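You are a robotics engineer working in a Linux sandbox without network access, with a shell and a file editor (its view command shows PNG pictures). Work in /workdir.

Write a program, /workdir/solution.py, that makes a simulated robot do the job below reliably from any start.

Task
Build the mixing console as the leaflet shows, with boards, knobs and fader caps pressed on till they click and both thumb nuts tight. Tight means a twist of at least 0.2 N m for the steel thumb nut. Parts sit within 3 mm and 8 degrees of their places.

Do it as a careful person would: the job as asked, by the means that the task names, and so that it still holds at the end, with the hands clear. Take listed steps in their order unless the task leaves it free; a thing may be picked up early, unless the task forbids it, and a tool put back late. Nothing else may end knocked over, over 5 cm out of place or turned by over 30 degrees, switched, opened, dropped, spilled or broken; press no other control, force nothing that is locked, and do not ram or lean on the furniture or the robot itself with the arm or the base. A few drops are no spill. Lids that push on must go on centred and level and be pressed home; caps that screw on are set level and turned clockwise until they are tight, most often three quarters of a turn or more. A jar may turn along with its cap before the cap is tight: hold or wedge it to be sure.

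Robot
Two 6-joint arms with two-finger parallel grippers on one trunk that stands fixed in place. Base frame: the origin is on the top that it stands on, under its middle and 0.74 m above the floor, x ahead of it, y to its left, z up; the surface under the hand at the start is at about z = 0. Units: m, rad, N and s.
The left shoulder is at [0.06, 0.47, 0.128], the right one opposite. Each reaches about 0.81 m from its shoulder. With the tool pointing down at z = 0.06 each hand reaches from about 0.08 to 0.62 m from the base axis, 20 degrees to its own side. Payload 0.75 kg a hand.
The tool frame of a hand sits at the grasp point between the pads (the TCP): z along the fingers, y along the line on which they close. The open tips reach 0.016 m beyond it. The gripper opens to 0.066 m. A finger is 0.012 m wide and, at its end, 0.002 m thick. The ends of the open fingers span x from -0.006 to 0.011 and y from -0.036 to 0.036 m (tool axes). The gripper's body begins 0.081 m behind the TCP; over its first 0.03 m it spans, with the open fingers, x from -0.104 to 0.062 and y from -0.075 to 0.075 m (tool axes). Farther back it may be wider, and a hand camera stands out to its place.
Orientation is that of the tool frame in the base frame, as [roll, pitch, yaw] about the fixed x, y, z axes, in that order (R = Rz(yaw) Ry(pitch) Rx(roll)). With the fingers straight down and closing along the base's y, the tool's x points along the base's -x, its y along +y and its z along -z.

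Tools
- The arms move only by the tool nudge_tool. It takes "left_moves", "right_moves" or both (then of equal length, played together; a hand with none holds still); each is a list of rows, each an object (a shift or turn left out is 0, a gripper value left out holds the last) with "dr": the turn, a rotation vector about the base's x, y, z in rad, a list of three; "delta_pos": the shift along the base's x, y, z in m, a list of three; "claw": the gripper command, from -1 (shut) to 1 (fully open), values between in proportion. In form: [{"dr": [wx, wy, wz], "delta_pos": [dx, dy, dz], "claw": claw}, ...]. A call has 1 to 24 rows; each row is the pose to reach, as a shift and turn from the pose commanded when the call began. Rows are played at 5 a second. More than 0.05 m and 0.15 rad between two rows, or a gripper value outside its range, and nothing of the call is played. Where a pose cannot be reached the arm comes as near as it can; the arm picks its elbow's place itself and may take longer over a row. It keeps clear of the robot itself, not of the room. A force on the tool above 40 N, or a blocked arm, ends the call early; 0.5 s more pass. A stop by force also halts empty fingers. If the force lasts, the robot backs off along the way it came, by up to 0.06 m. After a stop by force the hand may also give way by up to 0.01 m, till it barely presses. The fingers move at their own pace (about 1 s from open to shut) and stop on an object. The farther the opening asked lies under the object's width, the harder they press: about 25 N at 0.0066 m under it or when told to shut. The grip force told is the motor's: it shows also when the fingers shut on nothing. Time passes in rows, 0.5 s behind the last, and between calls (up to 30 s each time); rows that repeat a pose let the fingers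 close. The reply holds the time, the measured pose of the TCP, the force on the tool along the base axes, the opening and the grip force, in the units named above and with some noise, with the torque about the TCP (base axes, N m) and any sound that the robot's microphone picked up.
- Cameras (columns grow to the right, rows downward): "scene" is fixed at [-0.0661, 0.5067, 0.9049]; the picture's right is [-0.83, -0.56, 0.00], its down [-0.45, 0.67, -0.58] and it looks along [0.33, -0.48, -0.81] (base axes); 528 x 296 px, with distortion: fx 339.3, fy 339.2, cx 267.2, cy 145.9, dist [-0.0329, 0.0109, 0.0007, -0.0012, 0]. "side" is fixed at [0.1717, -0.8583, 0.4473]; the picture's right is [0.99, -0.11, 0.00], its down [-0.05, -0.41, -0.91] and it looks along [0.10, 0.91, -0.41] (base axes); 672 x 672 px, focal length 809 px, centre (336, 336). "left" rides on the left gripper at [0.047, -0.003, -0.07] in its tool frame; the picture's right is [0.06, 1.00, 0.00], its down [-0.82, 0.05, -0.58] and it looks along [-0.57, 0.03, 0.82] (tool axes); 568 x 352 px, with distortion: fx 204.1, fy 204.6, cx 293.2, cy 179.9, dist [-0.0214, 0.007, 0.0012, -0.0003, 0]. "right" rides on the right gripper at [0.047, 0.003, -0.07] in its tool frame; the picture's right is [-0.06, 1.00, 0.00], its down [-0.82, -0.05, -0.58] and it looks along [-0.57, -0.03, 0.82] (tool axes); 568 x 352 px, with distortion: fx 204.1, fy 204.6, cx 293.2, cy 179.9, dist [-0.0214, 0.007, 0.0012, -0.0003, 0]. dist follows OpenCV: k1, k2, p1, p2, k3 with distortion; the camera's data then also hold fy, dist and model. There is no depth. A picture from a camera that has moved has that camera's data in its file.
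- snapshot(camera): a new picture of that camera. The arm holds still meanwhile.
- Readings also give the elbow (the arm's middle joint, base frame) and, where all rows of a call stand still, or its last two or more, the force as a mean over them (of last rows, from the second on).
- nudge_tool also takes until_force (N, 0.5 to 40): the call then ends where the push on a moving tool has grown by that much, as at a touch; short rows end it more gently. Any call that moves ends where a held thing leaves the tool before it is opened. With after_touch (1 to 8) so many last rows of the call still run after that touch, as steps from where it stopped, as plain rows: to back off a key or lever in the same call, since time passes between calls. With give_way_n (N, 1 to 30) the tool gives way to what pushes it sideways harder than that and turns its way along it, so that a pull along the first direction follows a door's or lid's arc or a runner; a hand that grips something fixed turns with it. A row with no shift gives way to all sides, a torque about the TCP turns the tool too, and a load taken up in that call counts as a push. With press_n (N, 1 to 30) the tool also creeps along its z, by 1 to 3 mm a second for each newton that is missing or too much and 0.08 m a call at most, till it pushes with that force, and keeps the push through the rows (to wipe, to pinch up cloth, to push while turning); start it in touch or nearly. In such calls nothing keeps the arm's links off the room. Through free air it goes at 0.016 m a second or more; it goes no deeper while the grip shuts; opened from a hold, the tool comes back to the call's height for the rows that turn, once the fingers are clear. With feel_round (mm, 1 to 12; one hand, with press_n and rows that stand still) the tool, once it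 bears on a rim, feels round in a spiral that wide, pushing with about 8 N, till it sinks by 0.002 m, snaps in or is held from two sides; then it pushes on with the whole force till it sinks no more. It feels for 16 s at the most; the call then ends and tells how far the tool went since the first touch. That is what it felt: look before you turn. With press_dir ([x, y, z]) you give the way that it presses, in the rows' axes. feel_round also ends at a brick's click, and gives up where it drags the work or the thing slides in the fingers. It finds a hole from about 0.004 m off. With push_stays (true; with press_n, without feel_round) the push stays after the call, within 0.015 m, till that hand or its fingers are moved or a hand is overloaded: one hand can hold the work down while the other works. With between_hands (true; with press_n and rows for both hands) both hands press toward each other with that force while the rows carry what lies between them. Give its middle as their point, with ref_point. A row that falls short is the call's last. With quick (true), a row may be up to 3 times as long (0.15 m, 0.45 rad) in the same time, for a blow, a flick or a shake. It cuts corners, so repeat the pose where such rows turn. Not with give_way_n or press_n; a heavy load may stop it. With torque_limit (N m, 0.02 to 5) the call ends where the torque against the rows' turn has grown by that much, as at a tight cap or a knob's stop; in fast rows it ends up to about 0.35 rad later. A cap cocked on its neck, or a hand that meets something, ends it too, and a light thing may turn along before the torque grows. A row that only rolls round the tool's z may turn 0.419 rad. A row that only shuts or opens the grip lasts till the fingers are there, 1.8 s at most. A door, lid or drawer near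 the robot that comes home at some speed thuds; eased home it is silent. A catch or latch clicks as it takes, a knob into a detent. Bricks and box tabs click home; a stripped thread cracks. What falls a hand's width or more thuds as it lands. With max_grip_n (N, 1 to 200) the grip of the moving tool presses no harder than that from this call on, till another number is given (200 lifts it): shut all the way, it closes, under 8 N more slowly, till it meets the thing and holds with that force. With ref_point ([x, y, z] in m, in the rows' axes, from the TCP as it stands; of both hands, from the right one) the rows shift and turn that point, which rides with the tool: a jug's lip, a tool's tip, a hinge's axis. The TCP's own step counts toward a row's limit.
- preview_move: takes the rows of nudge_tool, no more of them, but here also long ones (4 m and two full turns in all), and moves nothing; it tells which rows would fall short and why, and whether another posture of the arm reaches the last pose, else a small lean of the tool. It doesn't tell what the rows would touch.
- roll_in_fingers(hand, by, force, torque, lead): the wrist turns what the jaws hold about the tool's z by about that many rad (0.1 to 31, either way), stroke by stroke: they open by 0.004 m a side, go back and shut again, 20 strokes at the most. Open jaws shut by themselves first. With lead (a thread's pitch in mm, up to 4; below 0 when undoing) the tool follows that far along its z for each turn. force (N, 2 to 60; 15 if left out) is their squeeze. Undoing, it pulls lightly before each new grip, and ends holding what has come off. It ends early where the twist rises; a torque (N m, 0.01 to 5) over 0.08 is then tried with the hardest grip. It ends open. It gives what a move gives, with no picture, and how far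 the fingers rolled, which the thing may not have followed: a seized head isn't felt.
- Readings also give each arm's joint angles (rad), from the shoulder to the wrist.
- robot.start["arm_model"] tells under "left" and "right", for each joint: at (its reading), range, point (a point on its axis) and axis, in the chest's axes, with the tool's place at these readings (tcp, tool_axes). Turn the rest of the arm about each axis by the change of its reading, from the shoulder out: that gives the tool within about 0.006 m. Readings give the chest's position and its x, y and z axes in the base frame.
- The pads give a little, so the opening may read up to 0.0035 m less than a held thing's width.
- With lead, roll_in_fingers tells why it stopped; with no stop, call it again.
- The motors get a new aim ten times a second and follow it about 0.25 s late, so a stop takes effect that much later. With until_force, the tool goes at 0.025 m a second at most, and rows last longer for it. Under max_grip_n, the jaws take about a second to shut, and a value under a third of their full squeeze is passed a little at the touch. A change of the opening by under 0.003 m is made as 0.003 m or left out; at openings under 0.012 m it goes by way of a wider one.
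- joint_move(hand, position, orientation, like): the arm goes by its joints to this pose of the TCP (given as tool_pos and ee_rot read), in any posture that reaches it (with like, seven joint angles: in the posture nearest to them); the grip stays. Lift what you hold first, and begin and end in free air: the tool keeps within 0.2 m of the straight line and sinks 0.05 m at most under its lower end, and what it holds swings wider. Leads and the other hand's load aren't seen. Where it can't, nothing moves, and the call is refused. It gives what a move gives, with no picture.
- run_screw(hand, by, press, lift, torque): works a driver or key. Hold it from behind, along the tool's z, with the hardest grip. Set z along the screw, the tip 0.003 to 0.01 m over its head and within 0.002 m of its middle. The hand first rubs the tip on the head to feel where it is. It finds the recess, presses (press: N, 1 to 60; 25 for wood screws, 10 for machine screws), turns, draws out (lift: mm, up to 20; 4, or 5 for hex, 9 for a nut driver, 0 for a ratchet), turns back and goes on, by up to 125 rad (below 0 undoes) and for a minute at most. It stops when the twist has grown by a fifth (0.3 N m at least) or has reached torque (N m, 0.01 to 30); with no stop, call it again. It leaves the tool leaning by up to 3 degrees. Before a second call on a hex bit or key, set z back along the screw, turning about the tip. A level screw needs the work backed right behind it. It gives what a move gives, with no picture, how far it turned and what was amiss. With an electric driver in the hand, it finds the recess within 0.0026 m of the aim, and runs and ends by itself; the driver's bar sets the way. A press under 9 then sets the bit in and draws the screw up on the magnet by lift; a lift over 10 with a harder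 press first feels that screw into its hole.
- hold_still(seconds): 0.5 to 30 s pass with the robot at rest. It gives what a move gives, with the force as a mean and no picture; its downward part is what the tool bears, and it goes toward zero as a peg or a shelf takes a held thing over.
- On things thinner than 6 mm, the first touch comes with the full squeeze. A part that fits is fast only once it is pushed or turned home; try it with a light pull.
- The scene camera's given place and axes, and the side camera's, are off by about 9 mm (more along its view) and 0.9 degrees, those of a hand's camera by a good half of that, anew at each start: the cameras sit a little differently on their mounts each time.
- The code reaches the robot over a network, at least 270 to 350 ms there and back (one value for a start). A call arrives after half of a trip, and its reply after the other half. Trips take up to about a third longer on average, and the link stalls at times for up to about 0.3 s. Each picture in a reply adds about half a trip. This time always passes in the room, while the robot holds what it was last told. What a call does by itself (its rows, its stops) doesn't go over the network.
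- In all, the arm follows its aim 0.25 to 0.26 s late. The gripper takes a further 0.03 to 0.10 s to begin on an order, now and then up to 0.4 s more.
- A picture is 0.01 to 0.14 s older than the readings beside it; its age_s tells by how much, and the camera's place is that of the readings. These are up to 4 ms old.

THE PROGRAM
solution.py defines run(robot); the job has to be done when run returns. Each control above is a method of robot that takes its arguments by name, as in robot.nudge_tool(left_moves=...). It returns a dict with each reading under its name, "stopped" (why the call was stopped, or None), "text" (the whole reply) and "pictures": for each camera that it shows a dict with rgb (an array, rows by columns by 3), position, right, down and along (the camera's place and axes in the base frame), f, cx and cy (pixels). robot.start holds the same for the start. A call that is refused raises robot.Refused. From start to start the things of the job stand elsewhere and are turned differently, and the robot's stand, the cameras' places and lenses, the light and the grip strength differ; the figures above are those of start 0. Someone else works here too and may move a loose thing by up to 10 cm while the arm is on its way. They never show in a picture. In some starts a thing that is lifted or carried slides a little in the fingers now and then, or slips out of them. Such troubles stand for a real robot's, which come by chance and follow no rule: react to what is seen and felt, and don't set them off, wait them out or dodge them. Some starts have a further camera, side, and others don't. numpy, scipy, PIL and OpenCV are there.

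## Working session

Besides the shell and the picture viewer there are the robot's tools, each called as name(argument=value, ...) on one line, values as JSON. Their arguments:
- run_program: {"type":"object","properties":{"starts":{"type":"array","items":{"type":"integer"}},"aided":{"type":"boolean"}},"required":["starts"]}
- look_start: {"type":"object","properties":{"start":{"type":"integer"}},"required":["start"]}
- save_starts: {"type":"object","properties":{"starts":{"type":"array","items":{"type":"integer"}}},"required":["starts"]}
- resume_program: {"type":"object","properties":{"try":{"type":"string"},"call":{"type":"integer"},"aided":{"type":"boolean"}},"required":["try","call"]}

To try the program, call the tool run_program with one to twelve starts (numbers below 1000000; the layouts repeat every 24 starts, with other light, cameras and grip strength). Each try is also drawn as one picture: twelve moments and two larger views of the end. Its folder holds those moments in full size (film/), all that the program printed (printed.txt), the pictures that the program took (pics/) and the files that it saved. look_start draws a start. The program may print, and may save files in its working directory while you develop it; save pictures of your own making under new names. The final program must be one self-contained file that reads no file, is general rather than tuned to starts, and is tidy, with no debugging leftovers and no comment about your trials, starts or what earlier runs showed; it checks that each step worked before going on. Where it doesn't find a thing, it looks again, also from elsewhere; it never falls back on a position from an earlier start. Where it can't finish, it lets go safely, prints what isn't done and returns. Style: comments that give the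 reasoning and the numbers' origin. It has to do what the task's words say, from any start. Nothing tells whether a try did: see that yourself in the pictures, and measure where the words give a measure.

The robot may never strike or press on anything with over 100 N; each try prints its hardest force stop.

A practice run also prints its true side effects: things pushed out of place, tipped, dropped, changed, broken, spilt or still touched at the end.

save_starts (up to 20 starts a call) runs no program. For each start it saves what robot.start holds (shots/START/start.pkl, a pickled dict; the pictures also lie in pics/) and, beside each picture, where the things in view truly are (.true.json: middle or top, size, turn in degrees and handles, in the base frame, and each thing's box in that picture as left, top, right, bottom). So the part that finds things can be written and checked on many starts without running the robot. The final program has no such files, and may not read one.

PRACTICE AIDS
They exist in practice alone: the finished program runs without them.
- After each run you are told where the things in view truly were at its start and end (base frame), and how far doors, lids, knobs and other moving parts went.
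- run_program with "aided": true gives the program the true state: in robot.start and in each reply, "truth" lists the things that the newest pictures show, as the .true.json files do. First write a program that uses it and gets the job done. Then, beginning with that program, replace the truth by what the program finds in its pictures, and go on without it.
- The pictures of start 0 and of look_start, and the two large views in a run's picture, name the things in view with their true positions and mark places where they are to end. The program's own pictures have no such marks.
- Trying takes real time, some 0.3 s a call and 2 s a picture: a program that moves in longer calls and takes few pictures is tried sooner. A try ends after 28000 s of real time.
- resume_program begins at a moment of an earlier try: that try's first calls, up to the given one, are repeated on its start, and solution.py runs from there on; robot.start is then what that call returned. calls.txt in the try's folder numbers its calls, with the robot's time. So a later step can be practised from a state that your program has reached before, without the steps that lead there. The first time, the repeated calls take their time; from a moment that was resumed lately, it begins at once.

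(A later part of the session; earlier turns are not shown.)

```bash
cd /workdir; cat src/m_job.py
```

```text
# ---------------------------------------------------------------------------
# Building the console.
# ---------------------------------------------------------------------------

# How far above its seat a part meets the frame, pins, stud, shaft or lever that guide it.
ENTRIES = {"meter": 5.7 * MM, "board": 9 * MM, "plate": 20 * MM, "nut": 12 * MM, "knob": 12 * MM, "cap": 10 * MM}
# Pushes (N) that are tried in turn till a part clicks.
PUSHES = {"board": (14, 20, 26), "knob": (16, 20, 25), "cap": (10, 15, 22)}
NUT_LEVEL = 36  # a nut drops this far down its stud before the thread takes it
PITCH = 1 * MM  # of the M6 studs
STROKE = 5.0  # rad: the last joint has 6.1
NUT_CLEAR, NUT_LIGHT = 0.036, 0.0215  # openings round the 24 mm nut: free of it, and pressing with 10 N
TIGHT = 0.2  # N m, as asked; more is applied, since the twist is only reckoned from the motor
# Where else (mm) a part is offered when it lands on top of its guide.
PECKS = 0.8 * np.array([(0, 0), (1, 0), (-1, 0), (0, 1), (0, -1), (1, 1), (-1, -1), (1, -1), (-1, 1),
                        (2, 0), (-2, 0), (0, 2), (0, -2)])


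class Seat:
    """Where a part belongs: a place (mm) in the frame of the case or of a board."""

    def __init__(self, name, kind, base, place, colour=None):
        self.name, self.kind, self.colour, self.base = name, kind, colour, base
        self.frame, self.entry = pose(np.array(place) * MM), ENTRIES[kind]
        self.part, self.fast, self.done = None, False, False

    @property
    def pose(self):
        return self.base.pose @ self.frame

    def offset(self, part):
        return twist_of(inverse(self.pose) @ part.pose)


class Builder(Worker):
    def __init__(self, robot):
        super().__init__(robot)
        case, boards = self.case, [part for part in self.parts if part.kind == "board"]
        # In the leaflet's order.
        self.seats = [Seat("meter", "meter", case, (0, METER_Y, FLOOR))]
        self.seats += [Seat(f"{colour} board", "board", case, (x, BOARD_Y, BOARD_LEVEL), colour)
                       for colour, x in LANES.items()]
        self.seats.append(Seat("faceplate", "plate", case, (0, 0, PLATE_LEVEL)))
        self.seats += [Seat(f"{where} thumb nut", "nut", case, (*stud, NUT_LEVEL))
                       for where, stud in zip(("front", "rear"), STUDS)]
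        self.seats += [Seat(f"{board.colour} board's knob", "knob", board, (0, SHAFT_Y, 20)) for board in boards]
        self.seats += [Seat(f"{board.colour} fader cap", "cap", board, (0, LEVER_Y, 20), board.colour) for board in boards]

    def fetch(self, seat):
        """Gets a part for a seat into a hand that can put it there, and returns that arm."""
        parts = [part for part in self.parts if part.loose and (part.kind, part.colour) == (seat.kind, seat.colour)]
        part = min(parts, key=lambda part: (not part.found, norm(part.place - seat.pose[:3, 3])))
        if not self.search([part], part.place if part.place.any() else None):
            raise Setback(f"the {part.name} wasn't found")
        for _ in range(3):
            frames = turns_of(seat.frame, part.period)
            plan, stop = self.go_over(part, [seat.base.pose @ frame for frame in frames])
            self.pick(part, plan)
            if stop is None:
                seat.frame = frames[plan.end]
                return plan.arm
            self.put_down(plan.arm, stop)
        raise Setback(f"the {part.name} can't be brought within reach of its place")

    def look_at_console(self, arm, part):
        seen = self.sight.look(arm, [self.case, part])
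        if arm.held:
            self.check_hold(arm)
        if seen[self.case] is False:
            self.case.found = False
            raise Setback("the console isn't where it was")
        return seen[part]

    def insert(self, arm, seat):
        """Offers the held part to its guide with a light touch, at places a little apart, till it sinks."""
        part = arm.held

        def goal(height, shift=(0, 0)):
            tool = raised(seat.pose, height) @ inverse(part.frame)
            return stepped(tool, np.r_[0, 0, 0, tool[:2, :2] @ shift * MM, 0])

        if part is self.plate:
            # It hides the case, so first it is held too far across: then the case's end shows.
            across = 0.5 * (seat.pose - goal(0))[:3, 3] * [1, 1, 0]
            self.travel(arm, pose(across) @ goal(0))
            self.look_at_console(arm, part)
        self.travel(arm, goal(0))
        self.look_at_console(arm, part)
        arm.move(goal(seat.entry + 0.012), 0.01)
        self.look_at_console(arm, part)
        for shift in PECKS:
            point = part.frame[:3, 3]
            arm.settle(goal(seat.entry + 4 * MM, shift), point, 0.35 * MM, part.shape.radius * (part.period > DEG))
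            before = arm.tool.pose[:3, :2].T @ ((part.place - seat.pose[:3, 3]) * [1e3, 1e3, 0])  #DEV
            arm.creep(arm.miss(goal(seat.entry - 7 * MM, shift), point), point, free=False)
            note("  PECK", part.kind, shift, before, seat.offset(part) * U, arm.tool.pose[:3, :2].T @ ((part.place - seat.pose[:3, 3]) * [1e3, 1e3, 0]))  #DEV
            sunk = max(seat.entry - 4 * MM, seat.entry / 2)
            if seat.offset(part)[5] < sunk:
                self.look_at_console(arm, part)
                note("  sunk?", seat.offset(part) * U)  #DEV
                if seat.offset(part)[5] < sunk and tilt_of(part.pose) < 6 * DEG:
                    return
            arm.creep(np.r_[0, 0, 0, 0, 0, seat.entry + 4 * MM - seat.offset(part)[5]], point, free=False)
            self.look_at_console(arm, part)
            if tilt_of(part.pose) > 2 * DEG:
                arm.move(goal(seat.entry + 0.01), 0.005)
        raise Setback(f"the {part.name} doesn't go in")

    def lower(self, arm, seat):
        """Slides the held part down its guide as far as it goes freely."""
        part = arm.held
        for _ in range(4):
            height = seat.offset(part)[5]
            if height < 2 * MM:
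                return
            arm.move(raised(arm.tool.pose, -min(height + MM, 7 * MM)), 0.0025, free=False)
            note("  lower", seat.offset(part) * U, arm.force)  #DEV
            if seat.offset(part)[5] > height - MM:
                return

    def press(self, arm, point, forces):
        """Presses harder and harder till a click is heard."""
        for force in forces:
            if not self.link.clicks:
                arm.bear(force, point)
                note("  press", force, arm.force, arm.tool.pose[:3, 3] * 1e3, self.link.clicks)  #DEV
        return self.link.clicks > 0

    def put_in(self, seat):
        arm = self.fetch(seat)
        part, self.link.clicks = arm.held, 0
        self.insert(arm, seat)
        self.lower(arm, seat)
        # From here on the part stays in the console, whatever happens to the grip.
        seat.part, point, part.leeway, arm.held = part, part.frame[:3, 3], None, None
        part.reset(seat.frame, spread(0.3, 0.3), seat.base)
        try:
            self.press(arm, point, PUSHES.get(part.kind, ()))
        finally:
            self.release(arm)
        seat.fast = self.link.clicks > 0 and part.kind in PUSHES
        self.check_seat(arm, seat)

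    def check_seat(self, arm, seat):
        part = seat.part
        self.travel(arm, arm.tool.pose)
        part.leeway = spread([3, 3, 1], [1.5, 1.5, 4])
        seen = self.look_at_console(arm, part)
        note("SEATED", seat.name, seen, seat.fast, seat.offset(part) * U); check(part, "seated")  #DEV
        part.leeway = None
        if not seen and not seat.fast:
            part.lay_down(part.pose, 3, 2)
            seat.part, part.found = None, False
            raise Setback(f"the {part.name} isn't in its place")

    def hand_over(self, seat, tip, opening):
        """Brings the handier arm upright over a point (mm) of a seat. Returns it, and the tool's pose there."""
        planner, frames = self.planner(seat.part), [tool_at(np.array(tip) * MM, yaw * DEG) for yaw in range(0, 360, 30)]

        def cost(option):
            arm, tool = option[0], seat.pose @ option[1]
            effort = planner.effort(arm, tool, opening)
            return effort if effort == np.inf else effort + 0.05 * abs(arm.angles_for(tool)[5]) + 0.1 * (arm in self.parked)

        arm, frame = min(itertools.product(self.arms, frames), key=cost)
        self.travel(arm, seat.pose @ frame)
        self.look_at_console(arm, seat.part)
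        arm.move(raised(seat.pose @ frame, APPROACH), 0.015, opening)
        self.look_at_console(arm, seat.part)
        return arm, frame

    def press_on_top(self, seat):
        """Presses with the shut fingertips, which can't slide as a grip can."""
        tip = {"board": (0, 6, 12.6), "knob": (0, 0, 17), "cap": (0, 0, 12.5)}[seat.kind]
        arm, frame = self.hand_over(seat, tip, 0)
        self.link.clicks = 0
        arm.move(raised(seat.pose @ frame, 0.014), 0.005)
        arm.settle(raised(seat.pose @ frame, 0.008), UP * TIP, 0.7 * MM)
        arm.creep(arm.miss(seat.pose @ frame, UP * TIP), UP * TIP, free=False)
        seat.fast = self.press(arm, UP * TIP, (15, 22, 28, 33))
        arm.bear(0, UP * TIP)
        self.check_seat(arm, seat)

    def tighten(self, seat):
        """Spins a nut down with a light grip, which slips before the case can turn along; then twists it tight."""
        nut, snug = seat.part, False
        arm, frame = self.hand_over(seat, (0, 0, 5), NUT_CLEAR)
        save_state(self, "tighten")  #DEV
        arm.move(raised(seat.pose @ frame, 5 * MM), 0.006)
        for _ in range(16):
            arm.roll(-STROKE / 2 - arm.joints.readings[5], 0.4, NUT_CLEAR)
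            self.look_at_console(arm, nut)
            note("  nut", seat.offset(nut) * U); check(nut); check(self.case)  #DEV
            tip = apply(seat.pose, UP * (seat.offset(nut)[5] + 4.5 * MM))
            arm.settle(tool_at(tip, yaw_of(arm.tool.pose[:3, :3] @ DOWN)), UP * TIP, 0.4 * MM)
            before = arm.joints.readings[5]
            if snug:
                snug = arm.roll(0.5, 0.04, 0, torque_limit=1.5 * TIGHT)
                # As a check the joint's spring is wound up to that twist again: the nut has to stand it.
                arm.roll(1.8 * TIGHT / STIFFNESS[5], 0.02, None)
                seat.fast = snug and arm.twist > 1.2 * TIGHT
                if seat.fast:
                    break
            else:
                snug = arm.roll(STROKE, 0.4, NUT_LIGHT, torque_limit=0.1) or arm.twist > 0.12
            nut.frame = raised(nut.frame, (before - arm.joints.readings[5]) / (2 * np.pi) * PITCH)
            nut.loosen(spread(0, [0, 0, 0.3]))
        self.release(arm)
        self.check_seat(arm, seat)

    def fill(self, seat):
        if not self.search([self.case], self.case.place, HIGH_VIEW):
            raise Setback("the console wasn't found")
        if seat.part is None:
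            self.put_in(seat)
        if not seat.fast and seat.kind in PUSHES:
            self.press_on_top(seat)
        if not seat.fast and seat.kind == "nut":
            save_state(self, "nut on")  #DEV
            self.tighten(seat)
        if not seat.fast and seat.kind not in ("meter", "plate"):
            raise Setback(f"the {seat.name} isn't fast")
        self.sight.join(seat.part, self.case)
        seat.done = True

    def persist(self, step, *arguments):
        """Tries a step again after each setback, some times at most."""
        for _ in range(6):
            try:
                self.recover()
                step(*arguments)
                return True
            except Setback as setback:
                note("SETBACK", setback); save_state(self, "setback")  #DEV
                print(f"Setback: {setback}.")
        return False

    def build(self):
        if self.case.found or self.persist(self.find_case) and self.persist(self.survey):  #DEV
#REL        if self.persist(self.find_case) and self.persist(self.survey):
            for seat in self.seats:
                if not seat.done: note("SEAT", seat.name); save_state(self, seat.name)  #DEV
                # The parts under the faceplate have to be in before it goes on, and it before the rest.
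                if not seat.done and not self.persist(self.fill, seat) and seat.kind in ("meter", "board", "plate"):
                    break
        for arm in self.arms:
            self.persist(self.park, arm)
        missing = [seat.name for seat in self.seats if not seat.done]
        print(f"Not done: {', '.join(missing)}." if missing else "The console is built.")


def run(robot):
    Builder(robot).build()
```

```bash
cd /workdir; cat src/b_shape.py src/c_parts.py src/d_view.py
```

```text
# ---------------------------------------------------------------------------
# Shapes: upright boxes and cylinders with a colour for top and sides.
# ---------------------------------------------------------------------------

def box(x, y, width, depth, foot, top, colour, side=None, traced=True, is_round=False):
    """A solid in mm. One that isn't traced only hides what lies behind it."""
    if side is None:
        side = 0.5 * np.array(colour)  # the light comes from above
    return ((x, y, (foot + top) / 2), (width / 2, depth / 2, (top - foot) / 2),
            is_round, colour, side, traced)


def cylinder(x, y, diameter, foot, top, colour, side=None, traced=True):
    return box(x, y, diameter, diameter, foot, top, colour, side, traced, True)


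def patch(x, y, width, depth, level, colour, traced=True):
    """A print or a hole: a solid too thin to have sides."""
    return box(x, y, width, depth, level, level + 0.02, colour, colour, traced)


def disc(x, y, diameter, level, colour, traced=True):
    return cylinder(x, y, diameter, level, level + 0.02, colour, colour, traced)


class Shape:
    def __init__(self, solids, shiny=False, gloss=None):
        self.solids = solids
        self.gloss = gloss  # the colour that the lamp's glare washes out
        self.shiny = shiny  # bright in the open, but dark where it mirrors the hand
        middle, half, self.round, self.top, self.side, self.traced = (
            np.array(column) for column in zip(*solids))
        self.middle, self.half = middle * MM, half * MM
        self.low = (self.middle - self.half).min(axis=0)
        self.high = (self.middle + self.half).max(axis=0)
        self.centre = (self.low + self.high) / 2
        self.radius = norm(self.high - self.centre)
        self.corners = np.array(list(itertools.product(*zip(self.low, self.high))))
        self.fixed_edges = self._join(
            edge for index in np.flatnonzero(self.traced) for edge in self._rims(index))
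        # Points all over it, for keeping the hands clear.
        skin = [edge[0][::4] for index in np.flatnonzero(self.half[:, 2] > 0.1 * MM) for edge in self._rims(index)]
        skin += [grid(middle - half, middle + half, 0.015).reshape(-1, 3) + UP * (middle + half)
                 for middle, half in zip(self.middle[~self.round], self.half[~self.round])]
        self.skin = np.vstack(skin)

    def joined(self, other, place):
        """This shape with another at a place in it. A shiny one's colours are too unsure to trace."""
        return Shape(self.solids + [(middle + place / MM, *rest, traced and not other.shiny)
                                    for middle, *rest, traced in other.solids])

    @staticmethod
    def _join(edges):
        return [np.concatenate(column) for column in zip(*edges)]

    @staticmethod
    def _line(index, middle, along, half):
        """Points 1 mm apart, their directions, their solid, their number on the edge."""
        count = max(1, int(2 * half / MM) - 1)
        steps = np.arange(count) - (count - 1) / 2
        return (middle + np.outer(steps * MM, along), np.tile(along, (count, 1)),
                np.full(count, index), np.arange(count))

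    def _rims(self, index):
        middle, half, axes = self.middle[index], self.half[index], np.eye(3)
        levels = (1, -1) if half[2] > 0.1 * MM else (1,)
        for level in levels:
            centre = middle + UP * level * half[2]
            if self.round[index]:
                count = int(2 * np.pi * half[0] / MM)
                angle = np.arange(count) * 2 * np.pi / count
                out = np.c_[np.cos(angle), np.sin(angle), np.zeros(count)]
                yield centre + out * half[0], np.cross(UP, out), np.full(count, index), np.arange(count)
                continue
            for axis, sign in itertools.product((0, 1), (1, -1)):
                yield self._line(index, centre + sign * half * axes[1 - axis], axes[axis], half[axis])
        if not self.round[index] and half[2] > 2 * MM:
            for signs in itertools.product((1, -1), (1, -1), (0,)):
                yield self._line(index, middle + half * signs, UP, half[2])

    def edges(self, eye):
        """All edges, with the cylinders' outlines as they lie when seen from the eye."""
        edges = [self.fixed_edges]
        for index in np.flatnonzero(self.traced & self.round & (self.half[:, 2] > 2 * MM)):
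            away, radius = (eye - self.middle[index])[:2], self.half[index, 0]
            if norm(away) > radius:
                for sign in (1, -1):
                    angle = np.arctan2(away[1], away[0]) + sign * np.arccos(radius / norm(away))
                    middle = self.middle[index] + radius * np.array([np.cos(angle), np.sin(angle), 0])
                    edges.append(self._line(index, middle, UP, self.half[index, 2]))
        return self._join(edges)

    def cast(self, eye, rays):
        """For each ray the multiple of it at which it meets the shape, and the colour there."""
        depth, colour = np.full(len(rays), np.inf), np.zeros((len(rays), 3))
        rays = np.where(np.abs(rays) < 1e-9, 1e-9, rays)
        offset = self.middle - eye
        # Only a ray that meets a solid's bounding sphere gets the exact test.
        along = (rays / norm(rays)[:, None]) @ offset.T
        ray, solid = np.nonzero(along ** 2 > norm(offset) ** 2 - norm(self.half) ** 2)
        if not len(ray):
            return depth, colour
        way, offset, half = rays[ray], offset[solid], self.half[solid]
        enter, leave = offset / way - half / np.abs(way), offset / way + half / np.abs(way)
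        wall_in, wall_out = enter[:, :2].max(axis=1), leave[:, :2].min(axis=1)
        flat = (way[:, :2] ** 2).sum(axis=1)
        nearest = (way[:, :2] * offset[:, :2]).sum(axis=1) / flat
        chord = nearest ** 2 - ((offset[:, :2] ** 2).sum(axis=1) - half[:, 0] ** 2) / flat
        chord = np.sign(chord) * np.sqrt(np.abs(chord))
        wall_in = np.where(self.round[solid], nearest - chord, wall_in)
        wall_out = np.where(self.round[solid], nearest + chord, wall_out)
        first = np.maximum(wall_in, enter[:, 2])
        hits = np.flatnonzero((first <= np.minimum(wall_out, leave[:, 2])) & (first > 0))
        hits = hits[np.argsort(-first[hits])]  # the nearest hit is written last
        on_top = (enter[hits, 2] >= wall_in[hits]) & (way[hits, 2] < 0)
        depth[ray[hits]] = first[hits]
        colour[ray[hits]] = np.where(on_top[:, None], self.top[solid[hits]], self.side[solid[hits]])
        return depth, colour



# ---------------------------------------------------------------------------
# The kit, measured from close pictures (mm). Each part has its origin under
# its middle, x to the right and y towards the back of the finished console.
# ---------------------------------------------------------------------------

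COLOURS = {"red": (195, 55, 50), "yellow": (225, 185, 45), "green": (45, 135, 65), "blue": (50, 90, 185)}
LANES = dict(zip(COLOURS, (-60, -20, 20, 60)))  # the leaflet's order, from the left
STUDS = ((100, -58), (-100, 58))
HANDLES = ((103, 28), (-103, -28))
BLACK, WHITE, STEEL, SLATE = (35, 35, 35), (235, 235, 230), (190, 190, 190), (62, 62, 68)
FLOOR, BOARD_LEVEL, PLATE_LEVEL = 6, 12, 28  # the heights in the case at which parts rest
PIN_TOP, LEVER_TOP, SHAFT_TOP, STUD_TOP = 21, 30, 32, 48
BOARD_Y, METER_Y = -18, 58  # in the case
LEVER_Y, SHAFT_Y = -22, 32  # on a board


def case_shape():
    solids = [box(0, 0, 244, 163, 0, FLOOR, SLATE, traced=False)]
    for name, x in LANES.items():
        solids += [patch(x, BOARD_Y, 26.3, 72.3, 6.3, COLOURS[name]), box(x, -1, 19.7, 5.9, 6.3, 11.5, (55, 55, 55))]
        for y in (BOARD_Y - 48, BOARD_Y + 48):
            solids += [cylinder(x + side, y, 8, FLOOR, BOARD_LEVEL, (200, 160, 65), (60, 45, 20)) for side in (11, -11)]
            solids.append(cylinder(x - 11, y, 4, BOARD_LEVEL, PIN_TOP, (90, 80, 70), (70, 55, 40), False))
    frame = dict(foot=FLOOR, top=11.7, colour=(55, 55, 55), side=(20, 20, 20))
    for side, stud in zip((1, -1), STUDS):
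        solids += [box(side * 126.9, 0, 11.4, 167.2, 0, 30.2, (120, 85, 70), (50, 35, 25)),
                   box(0, side * 81, 242, 2.9, 0, PLATE_LEVEL, SLATE),
                   cylinder(*stud, 6, PLATE_LEVEL, STUD_TOP - 1, STEEL, (150, 145, 135), False),
                   cylinder(*stud, 13, FLOOR, PLATE_LEVEL, (170, 165, 155), (55, 55, 52)),
                   box(side * 26.1, METER_Y, 2.9, 37, **frame)]
        solids += [box(side * 15, METER_Y + y, 21, 2.9, **frame) for y in (17, -17)]
    solids.append(cylinder(-99, -50, 33, FLOOR, 22, (175, 100, 50), (70, 35, 15), False))
    solids += [cylinder(99, y, 13.6, FLOOR, 24.6, (55, 60, 115), (20, 20, 50)) for y in (35, 56)]
    return Shape(solids)


def plate_shape():
    hole = (75, 90, 82)
    solids = [box(0, 0, 240.2, 165.2, 0, 2, (215, 210, 190)), patch(0, METER_Y, 41.9, 23.9, 2, hole)]
    for name, x in LANES.items():
        solids += [patch(x, -31, 5, 53.8, 2, hole), disc(x, BOARD_Y + SHAFT_Y, 8.8, 2, hole),
                   patch(x, -71, 23.9, 7.9, 2, COLOURS[name])]
    for stud, (x, y) in zip(STUDS, HANDLES):
        # The polished handles mirror what is round them, so their edges aren't used.
        solids += [disc(*stud, 7, 2, hole), box(x, y, 10.5, 64, 16.5, 27, STEEL, (140, 138, 128), False)]
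        solids += [box(x, y + end, 8, 8, 2, 16.5, STEEL, (140, 138, 128), False) for end in (27, -27)]
    return Shape(solids)


def board_shape(colour):
    return Shape([box(0, 0, 34, 108, 0, 1.6, colour),
                  disc(-11, 48, 4.8, 1.6, (95, 115, 100)), disc(-11, -48, 4.8, 1.6, (95, 115, 100)),
                  box(0, -13, 12, 58, 1.6, 12.6, (215, 215, 215), 0.6 * np.array(colour) + 20),
                  patch(0, -13, 2, 50, 12.6, BLACK),
                  box(0, LEVER_Y, 1.7, 8, 12.6, LEVER_TOP - 0.7, STEEL, (110, 108, 90)),
                  box(0, SHAFT_Y, 13.7, 13.7, 1.6, 12.4, (45, 80, 65)),
                  cylinder(0, SHAFT_Y, 6, 12.4, SHAFT_TOP, STEEL, (150, 150, 145), False),
                  box(4, 46, 9.8, 5.8, 1.6, 3.6, (50, 50, 50))], gloss=colour)


def meter_shape():
    return Shape([box(0, 0, 48, 29.8, 0, 21.1, (50, 48, 48)), patch(0, 2.3, 42.9, 20.2, 21.1, (240, 230, 185)),
                  patch(11, 5, 8, 3, 21.12, COLOURS["red"], False)])


def cap_shape(colour):
    return Shape([box(0, 0, 13.8, 21.9, 0, 12.5, colour, 0.62 * np.array(colour) - 12),
                  patch(0, 0, 12.3, 1.8, 12.5, WHITE)], gloss=colour)


def knob_shape():
    return Shape([cylinder(0, 0, 18, 0, 14.8, BLACK, (28, 28, 28)), cylinder(0, 0, 16.4, 14.8, 17, BLACK, BLACK),
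                  disc(0, 0, 12.8, 17, (175, 175, 175))])


def nut_shape():
    return Shape([cylinder(0, 0, 24.2, 4, 14, (205, 203, 200), (80, 90, 82)),
                  cylinder(0, 0, 16, 0, 4, STEEL, (50, 60, 50), False), disc(0, 0, 6.2, 14, BLACK)], shiny=True)


def leaflet_shape():
    """An A3 card. Only its lower part is traced: the rest is seen against the wall."""
    return Shape([box(0, 148.5, 420, 297, -2, 0, WHITE, WHITE, False), patch(0, 50, 420, 100, 0, WHITE)])


LEAFLET_REST = pose([0, -0.04, 0.004], turn([60 * DEG, 0, 0]))  # it leans back on its easel

# ---------------------------------------------------------------------------
# Fitting a shape's edges to a picture.
# ---------------------------------------------------------------------------

# Brightness and two colour differences. Colour counts more, since shadows
# change little but the brightness.
OPPONENT = np.array([[0.33, 0.34, 0.33], [0.8, -0.8, 0.0], [0.45, 0.45, -0.9]], np.float32)


class View:
    """One picture with its lens. Points are given in the camera's frame."""

    def __init__(self, picture):
        self.rgb = np.asarray(picture["rgb"], np.uint8)
        self.size = np.array(self.rgb.shape[1::-1])
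        self.focal = np.array([picture["f"], picture.get("fy", picture["f"])])
        self.centre = np.array([picture["cx"], picture["cy"]]) - 0.5  # counted from a pixel's middle
        self.dist = np.array(picture.get("dist", np.zeros(5)), float)
        self.smooth = cv2.GaussianBlur(self.rgb.astype(np.float32), (0, 0), 0.7)
        self.open = np.ones(self.rgb.shape[:2], np.uint8)  # 0 where the fingers are

    def project(self, points):
        depth = np.maximum(points[..., 2], 1e-3)
        x, y = np.clip(points[..., 0] / depth, -3, 3), np.clip(points[..., 1] / depth, -3, 3)
        k1, k2, p1, p2, k3 = self.dist
        r2 = x * x + y * y
        gain = 1 + r2 * (k1 + r2 * (k2 + r2 * k3))
        bent = np.stack([x * gain + 2 * p1 * x * y + p2 * (r2 + 2 * x * x),
                         y * gain + 2 * p2 * x * y + p1 * (r2 + 2 * y * y)], axis=-1)
        return bent * self.focal + self.centre

    def rays(self, pixels):
        flat = (np.asarray(pixels, float).reshape(-1, 1, 2) - self.centre) / self.focal
        flat = cv2.undistortPoints(flat, np.eye(3), self.dist).reshape(-1, 2)
        return np.c_[flat, np.ones(len(flat))]

    def shows(self, pixels):
        inside = ((pixels > 2) & (pixels < self.size - 3)).all(axis=-1)
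        index = np.clip(np.rint(pixels), 0, self.size - 1).astype(int)
        return inside & (self.open[index[..., 1], index[..., 0]] > 0)

    def colours(self, pixels):
        """Colours at a two-dimensional array of pixel positions."""
        return cv2.remap(self.smooth, pixels.astype(np.float32), None, cv2.INTER_LINEAR,
                         borderMode=cv2.BORDER_REPLICATE)


def cast_all(bodies, rays, background):
    """Casts rays from the camera at (shape, pose in the camera's frame) pairs."""
    depth, colour = np.full(len(rays), np.inf), np.tile(np.asarray(background, float), (len(rays), 1))
    for shape, frame in bodies:
        near, tint = shape.cast(inverse(frame)[:3, 3], rays @ frame[:3, :3])
        closer = near < depth
        depth[closer], colour[closer] = near[closer], tint[closer]
    return depth, colour


class Trace:
    """Edge points of a body that a view should show, and the colours on their two sides."""

    def __init__(self, points, along, before, after, solid, shiny=False):
        self.points, self.along, self.shiny = points, along, shiny
        self.weights = np.bincount(solid)[solid] ** -0.5  # so that small details count beside long edges
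        self.step, self.brightness = (after - before) @ OPPONENT.T, (after + before).mean(axis=1) / 2
        self.contrast = np.full(len(points), 50.0) if shiny else norm(self.step)

    def __len__(self):
        return len(self.points)

    def locate(self, view, frame):
        """The points' pixels, and unit vectors across the edges."""
        pixels = view.project(apply(frame, self.points))
        step = view.project(apply(frame, self.points + 0.1 * MM * self.along)) - pixels
        return pixels, np.c_[-step[:, 1], step[:, 0]] / np.maximum(norm(step), 1e-9)[:, None]

    def slopes(self, view, frame, pixels, across):
        """How far each edge moves across itself (pixels) with a change of the body's pose."""
        moved = view.project(apply(frame, self.points[None] + 1e-5 * np.eye(3)[:, None]))
        shift = ((moved - pixels) * across).sum(axis=2).T / 1e-5
        return np.c_[np.cross(self.points, shift), shift]


def trace(view, shape, frame, others, background, gap=3.0):
    """Picks the visible edges with some contrast, a point about every gap pixels."""
    points, along, solid, number = shape.edges(inverse(frame)[:3, 3])
    seen = apply(frame, points)
    pixels = view.project(seen)
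    step = view.project(apply(frame, points + MM * along)) - pixels
    stride = np.maximum(1, np.rint(gap / np.maximum(norm(step), 0.01))).astype(int)
    keep = np.flatnonzero((number % stride == stride // 2) & (seen[:, 2] > 0.02) & view.shows(pixels))
    bodies = [(shape, frame)] + list(others)
    if len(keep):
        depth, _ = cast_all(bodies, seen[keep], background)
        keep = keep[(1 - depth) * norm(seen[keep]) < 0.4 * MM]
    if not len(keep):
        return Trace(*np.zeros((4, 0, 3)), keep)
    across = np.c_[-step[keep, 1], step[keep, 0]] / np.maximum(norm(step[keep]), 1e-9)[:, None]
    # A face narrower than the blur has no edge of its own, so each side has to
    # keep its colour for two pixels.
    beside = pixels[keep] + np.array([-2.0, -0.6, 0.6, 2.0])[:, None, None] * across
    colour = cast_all(bodies, view.rays(beside), background)[1].reshape(4, -1, 3)
    if shape.gloss is not None:
        glare = np.clip((view.colours(beside[[0, 0, 3, 3]]).min(axis=2) - 100) / 130, 0, 0.9)
        colour += (glare * (colour == shape.gloss).all(axis=2))[..., None] * (245 - colour)
    change = norm(np.diff(colour, axis=0) @ OPPONENT.T)
    clear = (change[1] > (1 if shape.shiny else 36)) & (np.maximum(change[0], change[2]) < 0.6 * change[1])
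    keep = keep[clear]
    return Trace(points[keep], along[keep], colour[1][clear], colour[2][clear], solid[keep], shape.shiny)


def edge_candidates(view, edges, pixels, across, reach):
    """Searches across each edge for steps of the expected colours.

    Returns up to three offsets (pixels) for each point, and their worth from 0 to 1.
    """
    offsets = np.arange(-reach - 2, reach + 2.25, 0.5)
    line = pixels[:, None] + offsets[None, :, None] * across[:, None]
    profile = view.colours(line) @ OPPONENT.T
    slope, contrast = profile[:, 4:] - profile[:, :-4], edges.contrast[:, None]
    match = norm(slope) if edges.shiny else (slope * edges.step[:, None]).sum(axis=2) / contrast
    low, mid, high = match[:, :-2], match[:, 1:-1], match[:, 2:]
    # In a shadow both sides are darker, and so the step is smaller.
    light = (profile[:, 3:-3, 0] + 10) / (edges.brightness[:, None] + 10)
    strength = np.clip(mid / (0.4 * contrast * np.clip(light, 0.5, 1.2)), 0, 1)
    likeness = np.clip(mid / (norm(slope[:, 1:-1]) + 1e-6), 0, 1)
    worth = (strength * likeness) ** 2 * ((mid > low) & (mid >= high) & (mid > 4))
    worth = worth * view.shows(line[:, 3:-3])
    best = np.argsort(-worth, axis=1)[:, :3]
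    low, mid, high, worth = (np.take_along_axis(a, best, axis=1) for a in (low, mid, high, worth))
    fraction = np.clip(0.5 * (high - low) / np.maximum(2 * mid - low - high, 1e-6), -0.5, 0.5)
    return offsets[3:-3][best] + 0.5 * fraction, worth


EDGE_NOISE = 1.0  # pixels; more than one point's scatter, as neighbours err together


class Fit:
    """A body's pose in the camera's frame, and how well the picture bears it out."""

    def __init__(self, frame, information=None, pull=None, share=0.0, count=0):
        self.frame = frame
        self.information, self.pull = information, pull  # the edges' normal equations there
        self.share, self.count = share, count  # share of the count of edge points that match
        self.inexact = spread(0.08, 0.12)  # what all edges may have wrong together

    def evidence(self, prior, covariance):
        """How well a prior explains the edges, as the logarithm of a likelihood."""
        covariance = covariance + self.inexact
        pull = self.pull - self.information @ twist_of(inverse(self.frame) @ prior)
        narrowing = np.eye(6) + self.information @ covariance
        return (pull @ covariance @ np.linalg.solve(narrowing, pull) - np.linalg.slogdet(narrowing)[1]) / 2

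    def gain(self, prior, covariance, leeway):
        """How much better the edges are explained if the body has slid."""
        return self.evidence(prior, covariance + leeway) - self.evidence(prior, covariance)


def fit_edges(view, make_trace, start, prior, covariance, reaches):
    """Moves a body from start till its edges lie on the picture's.

    Each point may belong to any step near it or to none; the tolerance shrinks
    as the pose settles. The prior holds what the picture can't tell.
    """
    frame, stiffness = start, np.linalg.inv(covariance)
    for reach in reaches:
        edges = make_trace(frame)
        if len(edges) < 6:
            return Fit(frame)
        pixels, across = edges.locate(view, frame)
        slopes = edges.slopes(view, frame, pixels, across)
        offsets, worth = edge_candidates(view, edges, pixels, across, reach)
        back = stiffness @ twist_of(inverse(frame) @ prior)
        change = np.zeros(6)
        for tolerance in np.geomspace(0.6 * reach, max(0.45, 0.12 * reach), 7):
            miss = offsets - (slopes @ change)[:, None]
            belief = worth * np.exp(-0.5 * (miss / tolerance) ** 2)
            belief /= belief.sum(axis=1, keepdims=True) + 0.15
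            noise = max(EDGE_NOISE, tolerance) ** 2
            information = (slopes.T * belief.sum(axis=1)) @ slopes / noise
            pull = slopes.T @ (belief * offsets).sum(axis=1) / noise
            change = np.linalg.solve(information + stiffness, pull + back)
        frame = frame @ twist(change)
    matched = ((np.abs(miss) < 1.0) & (worth > 0.12)).any(axis=1)
    share = np.average(matched, weights=edges.weights)
    result = Fit(frame, information, pull - information @ change, share, len(edges))  #DEV
    result.dev = dict(edges=edges, matched=matched); return result  #DEV
    return Fit(frame, information, pull - information @ change, share, len(edges))


def best_guess(view, edges, frame, changes, width):
    """Of many changes of a pose, the one with the right colours width pixels beside its edges."""
    pick = np.unique(np.linspace(0, len(edges) - 1, 70).astype(int))
    turns = frame[:3, :3] @ turn(changes[:, :3])
    seen = edges.points[pick] @ turns.transpose(0, 2, 1) + apply(frame, changes[:, 3:])[:, None]
    pixels = view.project(seen.astype(np.float32))
    across = edges.locate(view, frame)[1][pick] * width
    step = (view.colours(pixels + across) - view.colours(pixels - across)) @ OPPONENT.T
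    contrast = edges.contrast[pick]
    match = norm(step) if edges.shiny else np.maximum((step * edges.step[pick]).sum(axis=2) / contrast, 0)
    score = np.minimum(match / (0.35 * contrast), 1) * (match / (norm(step) + 1e-6)) ** 2
    return frame @ twist(changes[np.argmax((score * view.shows(pixels)).sum(axis=1))])


GUESSES = np.vstack([np.zeros(6), np.random.default_rng(0).normal(size=(899, 6))])


def search(view, make_trace, frame, covariance):
    """Tries poses all over what the covariance allows, then closer round the best one."""
    scales, axes = np.linalg.eigh(covariance)
    root = axes * np.sqrt(np.maximum(scales, 0))
    for _ in range(4):
        edges = make_trace(frame)
        if len(edges) < 6:
            break
        doubt = np.percentile(norm(edges.slopes(view, frame, *edges.locate(view, frame)) @ root), 75)
        if doubt < 1.8:
            break
        guesses = GUESSES[:int(np.clip(15 * doubt ** 2, 100, len(GUESSES)))]
        frame = best_guess(view, edges, frame, 1.3 * guesses @ root.T, np.clip(0.45 * doubt, 1.5, 7))
        root = root * 0.4
    return frame
```

```bash
cd /workdir; cat src/e_fingers.py src/g_belief.py src/j_sight.py
```

```text
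# ---------------------------------------------------------------------------
# The fingers as their own camera sees them. They tell how the camera sits on
# its mount, and they hide part of each picture.
# ---------------------------------------------------------------------------

# Straight outline edges of the finger on the tool's +y side (mm, tool axes, y
# from its pad), triangulated from pictures at several openings: along the
# back, across the tip, and along the far side of the pad.
FINGER_EDGES = np.array([[[18.96, 25.15, -35.97], [8.27, 1.75, 17.23]],
                         [[5.32, -0.08, 17.32], [-3.97, -0.07, 15.68]],
                         [[-2.07, 0.08, 14.89], [-28.24, 7.5, -56.78]]])
# The stretch of each edge that is clear of corners and of the finger's root.
FINGER_STRETCHES = (np.linspace(0.35, 0.95, 24), np.linspace(0.2, 0.8, 8), np.linspace(0.05, 0.9, 30))
# The rounded root of the finger, which stands out towards the camera.
FINGER_ROOT = np.array([[22.8, 5.6, -44.7], [23.2, 25.6, -43.4], [24.3, 26.4, -49.3], [23.0, 45.0, -56.4],
                        [14.6, 45.0, -65.8], [14.6, 28.0, -65.8], [11.1, 7.0, -65.9]])


def on_finger(points, side, opening):
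    return (points * MM + [0, opening / 2, 0]) * [1, side, 1]


def finger_trace(view, tool, opening):
    """The fingers' edges in the tool's frame; tool is that frame in the camera's."""
    points, along = [], []
    for side in (1, -1):
        for (start, end), stretch in zip(on_finger(FINGER_EDGES, side, opening), FINGER_STRETCHES):
            points.append(start + np.outer(stretch, end - start))
            along.append(np.tile(side * (end - start) / norm(end - start), (len(stretch), 1)))
    points, along = np.concatenate(points), np.concatenate(along)
    keep = view.shows(view.project(apply(tool, points)))
    dark, behind = np.full((keep.sum(), 3), 35.0), np.full((keep.sum(), 3), 125.0)
    return Trace(points[keep], along[keep], dark, behind, np.zeros(keep.sum(), int))


def hide_fingers(view, tool, opening):
    for side in (1, -1):
        edges = view.project(apply(tool, on_finger(FINGER_EDGES.reshape(-1, 3), side, opening)))
        root = view.project(apply(tool, on_finger(FINGER_ROOT, side, opening)))
        for corners in (np.vstack([edges, root[-2:]]), root):
            hull = cv2.convexHull(np.rint(corners).astype(np.int32))
            cv2.fillConvexPoly(view.open, hull, 0)
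            cv2.polylines(view.open, [hull], True, 0, 5)



# ---------------------------------------------------------------------------
# What is known of all poses: one Kalman filter over a tree of frames. The
# arms' own errors are in it too, so each picture of a part corrects both.
# ---------------------------------------------------------------------------

class Belief:
    def __init__(self):
        self.nodes, self.covariance = [], np.zeros((0, 0))

    def add(self, node):
        self.nodes.append(node)
        self.covariance = np.pad(self.covariance, (0, 6))
        return slice(len(self.covariance) - 6, len(self.covariance))

    def relate(self, node, viewer):
        """A node's pose in another's frame (None: the room's), and its slopes by all unknowns."""
        frame, slopes = node.locate()
        if viewer is not None:
            origin, own = viewer.locate()
            frame = inverse(origin) @ frame
            slopes = slopes - adjoint(inverse(frame)) @ own
        return frame, slopes

    def expect(self, node, viewer):
        frame, slopes = self.relate(node, viewer)
        return frame, slopes @ self.covariance @ slopes.T

    def learn(self, node, viewer, fit):
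        """Takes in a fitted pose. The second round mends what the first got wrong by being linear."""
        total = np.zeros(len(self.covariance))
        for _ in range(2):
            frame, slopes = self.relate(node, viewer)
            cross = self.covariance @ slopes.T
            doubt = slopes @ cross + fit.inexact
            gain = cross @ np.linalg.inv(np.eye(6) + fit.information @ doubt)
            miss = twist_of(inverse(fit.frame) @ frame) - slopes @ total
            change = gain @ (fit.pull - fit.information @ miss) - total
            for other in self.nodes:
                other.correct(change[other.slot])
            total += change
        self.covariance -= gain @ fit.information @ cross.T
        self.covariance = (self.covariance + self.covariance.T) / 2


class Node:
    """A frame with an uncertain pose in its parent's frame (None: the room's)."""

    def __init__(self, belief, frame, covariance, parent=None):
        self.belief, self.slot = belief, belief.add(self)
        self.reset(frame, covariance, parent)

    def reset(self, frame, covariance, parent=None):
        self.frame, self.parent = frame, parent
        self.belief.covariance[self.slot] = self.belief.covariance[:, self.slot] = 0
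        self.loosen(covariance)

    def loosen(self, covariance):
        self.belief.covariance[self.slot, self.slot] += covariance

    def hang_on(self, parent):
        """Changes the parent, but neither the pose in the room nor what is known of it."""
        self.frame, slopes = self.belief.relate(self, parent)
        self.parent, covariance = parent, self.belief.covariance
        covariance[self.slot] = slopes @ covariance
        covariance[:, self.slot] = covariance @ slopes.T

    def correct(self, change):
        self.frame = self.frame @ twist(change)

    def own_slopes(self):
        return np.eye(6)

    def locate(self):
        if self.parent is None:
            origin, slopes = np.eye(4), np.zeros((6, len(self.belief.covariance)))
        else:
            origin, slopes = self.parent.locate()
            slopes = adjoint(inverse(self.frame)) @ slopes
        slopes[:, self.slot] += self.own_slopes()
        return origin @ self.frame, slopes

    @property
    def pose(self):
        return self.frame if self.parent is None else self.parent.pose @ self.frame


class Joints(Node):
    """From shoulder to tool. Its unknowns are the errors of the six joint readings."""

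    def __init__(self, belief, parent):
        # The tool is 2 to 6 degrees off its reading, and most of that is in the wrist.
        super().__init__(belief, np.eye(4), np.diag(np.array([1.1, 0.8, 0.8, 2.5, 1.8, 3.2]) * DEG) ** 2, parent)
        self.errors = np.array([0, 0.5, 0, 0, 0, 0]) * DEG  # the shoulder gives under the arm's weight
        self.turn_to(np.zeros(6))

    def turn_to(self, readings):
        self.readings = readings
        self.frame, self.screws = forward(readings + self.errors)

    def correct(self, change):
        self.errors = self.errors + change
        self.turn_to(self.readings)

    def own_slopes(self):
        return self.screws


class Flex(Node):
    """What the joint errors leave unexplained. It holds only near where it was seen."""

    SIZE = spread([0.25, 0.25, 0.25], 0.55)

    def __init__(self, belief, parent):
        super().__init__(belief, np.eye(4), self.SIZE, parent)

    def fade(self, way):
        kept = np.exp(-(way + MM) / 0.1)
        self.frame = twist(kept * twist_of(self.frame))
        self.belief.covariance[self.slot] *= kept
        self.belief.covariance[:, self.slot] *= kept
        self.loosen((1 - kept ** 2) * self.SIZE)


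# ---------------------------------------------------------------------------
# Finding the things and keeping track of them.
# ---------------------------------------------------------------------------

# A thing looks the same after this turn.
PERIODS = {"cap": np.pi, "knob": DEG, "nut": DEG}
# Turned end for end about this y, a thing looks nearly the same: its fader or its dial stays in place.
FALSE_MIDDLES = {"board": -13 * MM, "meter": 1.5 * MM}


class Part(Node):
    def __init__(self, belief, kind, shape, colour=None):
        super().__init__(belief, np.eye(4), np.zeros((6, 6)))
        self.kind, self.shape, self.colour = kind, shape, colour
        self.name = f"{colour} {kind}" if colour else kind
        self.period = PERIODS.get(kind, 2 * np.pi)
        self.rest = LEAFLET_REST if kind == "leaflet" else np.eye(4)
        self.pattern = leaflet_pattern() if kind == "leaflet" else pattern_of(shape, self.period)
        self.roughness = spread(2, 3) * (kind == "leaflet")  # of the easel's lean and ledge
        self.found = False
        self.leeway = None  # how it may slide unseen

    @property
    def place(self):
        return self.pose[:3, 3]

    @property
    def loose(self):
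        return self.parent is None and self.kind not in ("case", "leaflet")

    def lay_down(self, frame, degrees, millimetres):
        """Takes it to lie on the table, about under a pose."""
        flat = frame @ inverse(self.rest)
        doubt = carried(spread([0.05, 0.05, degrees], [millimetres, millimetres, 0.1]), inverse(self.rest))
        self.reset(pose(flat[:3, 3] * [1, 1, 0], yaw=yaw_of(flat)) @ self.rest, doubt + self.roughness)
        # The leaflet's long edge tells little of where its ends are.
        along = 20 if self.kind == "leaflet" else 4
        self.found, self.leeway = True, spread([0, 0, min(8, 0.25 / self.shape.radius)], [along, 4, 0])


class Sight:
    def __init__(self, link, belief):
        self.link, self.belief = link, belief
        # Large things come first, so that no corner of them is taken for a small one.
        things = [("case", case_shape()), ("leaflet", leaflet_shape()), ("plate", plate_shape())]
        things += [("board", board_shape(colour), name) for name, colour in COLOURS.items()]
        things += [("meter", meter_shape())] + [("cap", cap_shape(colour), name) for name, colour in COLOURS.items()]
        things += [("nut", nut_shape())] * len(STUDS) + [("knob", knob_shape())] * len(LANES)
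        self.parts = [Part(belief, *thing) for thing in things]

    def check_mount(self, arm, view):
        """Finds how the camera sits on the hand from where it sees the fingers."""
        frame, covariance = self.belief.expect(arm.tool, arm.camera)

        def make_trace(tool):
            return finger_trace(view, tool, arm.opening)

        start = search(view, make_trace, frame, covariance)
        fit = fit_edges(view, make_trace, start, frame, covariance + spread(0.1, 0.3), (12, 6, 3))
        note("mount", arm.hand, fit.share, fit.count)  #DEV
        if fit.share > 0.6:
            self.belief.learn(arm.tool, arm.camera, fit)

    def snap(self, arm, calibrate=False):
        view = arm.take_picture(self.link.call("snapshot", camera=arm.hand)["pictures"][arm.hand])
        if calibrate:
            self.check_mount(arm, view)
        hide_fingers(view, inverse(arm.camera.frame), arm.opening)
        return view

    def join(self, part, whole):
        """From now on a part is seen as a piece of another."""
        whole.shape = whole.shape.joined(part.shape, apply(inverse(whole.pose), part.place))
        whole.pattern = pattern_of(whole.shape)
        self.parts.remove(part)

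    def neighbours(self, arm, part, frame):
        """The other parts that may hide a part or lie behind it, with their poses in the camera's frame."""
        camera, middle, result = inverse(arm.camera.pose), apply(frame, part.shape.centre), []
        for other in self.parts:
            if other.found and other is not part:
                seen = camera @ other.pose
                centre = apply(seen, other.shape.centre)
                apart = norm(centre / norm(centre) - middle / norm(middle))
                if apart < 1.2 * (other.shape.radius / norm(centre) + part.shape.radius / norm(middle)):
                    result.append((other, seen))
        return result

    def fit(self, arm, view, part, frame, covariance):
        others = self.neighbours(arm, part, frame)

        def make_trace(guess):
            # Most of an error is the camera's, so all that isn't in the hand shares it.
            shared = guess @ inverse(frame)
            bodies = [(other.shape, seen if arm.held in (part, other) else shared @ seen) for other, seen in others]
            return trace(view, part.shape, guess, bodies, MAT)

        start = search(view, make_trace, frame, covariance)
        # A wide reach mends a poor start, but may lure a good one to other edges.
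        fit = max((fit_edges(view, make_trace, start, frame, 2 * covariance + spread(0.3, 0.5), reaches)
                   for reaches in ((6, 3), (2, 2))), key=lambda fit: fit.share)
        # Blur makes a thing seem up to half a pixel larger or smaller, and so nearer or farther.
        eye = inverse(fit.frame)[:3, 3]
        error = 0.4 * norm(eye) / (view.focal[0] * part.shape.radius)
        fit.inexact = fit.inexact + spread(1.5 * error / DEG, 0) + part.roughness
        # A held part shows the same error in picture after picture, so each counts for less.
        fit.inexact[3:, 3:] += np.outer(eye, eye) * error ** 2 * (6 if part is arm.held else 1)
        fit.moved = twist_of(inverse(frame) @ fit.frame); part.last = arm.camera.frame[:3, :3] @ (fit.frame - frame)[:3, 3] * 1e3  #DEV
        return fit

    def track(self, arm, view, part):
        """Looks for a part where it is expected or may have slid to; None if too little of it shows."""
        frame, covariance = self.belief.expect(part, arm.camera)
        fit, leeway, slid = self.fit(arm, view, part, frame, covariance), part.leeway, False
        DBG.fits.append((part, fit))  #DEV
        if fit.count < 10:
            return None
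        if leeway is not None and (fit.share < 0.65 or fit.gain(frame, covariance, leeway) > 3):
            wider = self.fit(arm, view, part, frame, covariance + leeway)
            slid = wider.count >= 12 and wider.share > max(0.65, fit.share - 0.02)
            slid = slid and wider.gain(frame, covariance, leeway) > 3
            if slid:
                note("  SLID", part.name, fit.share, wider.share, wider.gain(frame, covariance, leeway), wider.moved * U); DBG.fits[-1] = part, wider  #DEV
                part.loosen(leeway)
                fit = wider
        if fit.share > 0.55:
            self.belief.learn(part, arm.camera, fit)
        return bool(fit.share > 0.55)

    def check_way_round(self, arm, view, part):
        """Tries a part that has a near twin the other way round too, and keeps the better."""
        if part.kind in FALSE_MIDDLES:
            frame = inverse(arm.camera.pose) @ part.pose
            twin = frame @ pose([0, 2 * FALSE_MIDDLES[part.kind], 0], yaw=np.pi)
            same, other = (self.fit(arm, view, part, guess, spread([0.3, 0.3, 1], [1, 1.5, 0.5])) for guess in (frame, twin))
            note("  way round", part.name, same.share, other.share)  #DEV
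            if other.share > same.share:
                part.lay_down(arm.camera.pose @ other.frame, 20, 50)
                self.belief.learn(part, arm.camera, other)

    def find(self, arm, view, part):
        """Searches the mat for a part: first by its colours, then by its edges."""
        camera, covariance = self.belief.expect(arm.camera, None)
        room, pattern, tilt = inverse(camera), part.pattern, np.sqrt(np.trace(covariance[:3, :3]) / 3)
        slip = max(0.7 * pattern.step, 0.1 * pattern.radius)
        doubt = carried(spread(np.array([tilt, tilt, 0.7 * pattern.step / pattern.radius]) / DEG,
                               np.array([slip, slip, 0.1 * pattern.step]) / MM), inverse(part.rest))
        # A cut-off corner of a large thing can look like a small one, so those have to show whole.
        least_shown = np.interp(pattern.radius, (0.04, 0.07, 0.12), (0.93, 0.65, 0.5))
        least_score = np.interp(pattern.radius, (0.02, 0.07), (0.45, 0.25))
        fits = []
        for score, place in pattern.spot(view, room, camera[:3, 3], 1.15 * camera[2, 3], 5):
            frame, points = room @ place @ part.rest, apply(room @ place, pattern.points)
            bodies = [(other.shape, seen) for other, seen in self.neighbours(arm, part, frame)
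                      if other.shape.radius >= part.shape.radius]
            taken = cast_all(bodies, points.mean(axis=0, keepdims=True), MAT)[0][0]
            if score > least_score and np.isinf(taken) and view.shows(view.project(points)).mean() > least_shown:
                eye = np.r_[0, 0, 0, inverse(frame)[:3, 3]]
                fit = self.fit(arm, view, part, frame, doubt + np.outer(eye, eye) * (0.01 + tilt) ** 2)
                DBG.cands.append((part.name, score, fit.share, fit.count, place[:2, 3])); DBG.tried.append((part, fit, frame))  #DEV
                if fit.share > 0.7:
                    fits.append((score * fit.share ** 4, fit))
        if fits:
            fit = max(fits, key=lambda pair: pair[0])[1]
            part.lay_down(camera @ fit.frame, 20, 50)
            self.belief.learn(part, arm.camera, fit)
            DBG.fits.append((part, fit)); check(part, "found")  #DEV

    def look(self, arm, parts):
        """Takes a picture and tracks some parts in it."""
        view = self.snap(arm)
        result = {part: self.track(arm, view, part) for part in parts}; show(view); return result  #DEV
        return {part: self.track(arm, view, part) for part in parts}

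    def take_stock(self, arm, view, parts=None):
        """Checks that the things in view are still there, and searches it for the missing ones."""
        view.tints = tint_picture(view)
        lying = [part for part in parts or self.parts if part.parent is None]
        for part in lying:
            offset = part.place - arm.camera.pose[:3, 3]
            if part.found and norm(offset[:2]) < part.shape.radius - offset[2]:
                points = apply(inverse(arm.camera.pose) @ part.pose, part.shape.fixed_edges[0][::5])
                shown = view.shows(view.project(points)).mean()
                # Only a full and steep view can tell that a thing is gone.
                telling = part.loose and shown > 0.7 and norm(offset[:2]) < -0.6 * offset[2]
                if shown > 0.3 and self.track(arm, view, part) is False and telling:
                    note("  GONE", part.name)  #DEV
                    part.found = False
        for part in lying:
            if not part.found:
                self.find(arm, view, part)
        show(view)  #DEV
```

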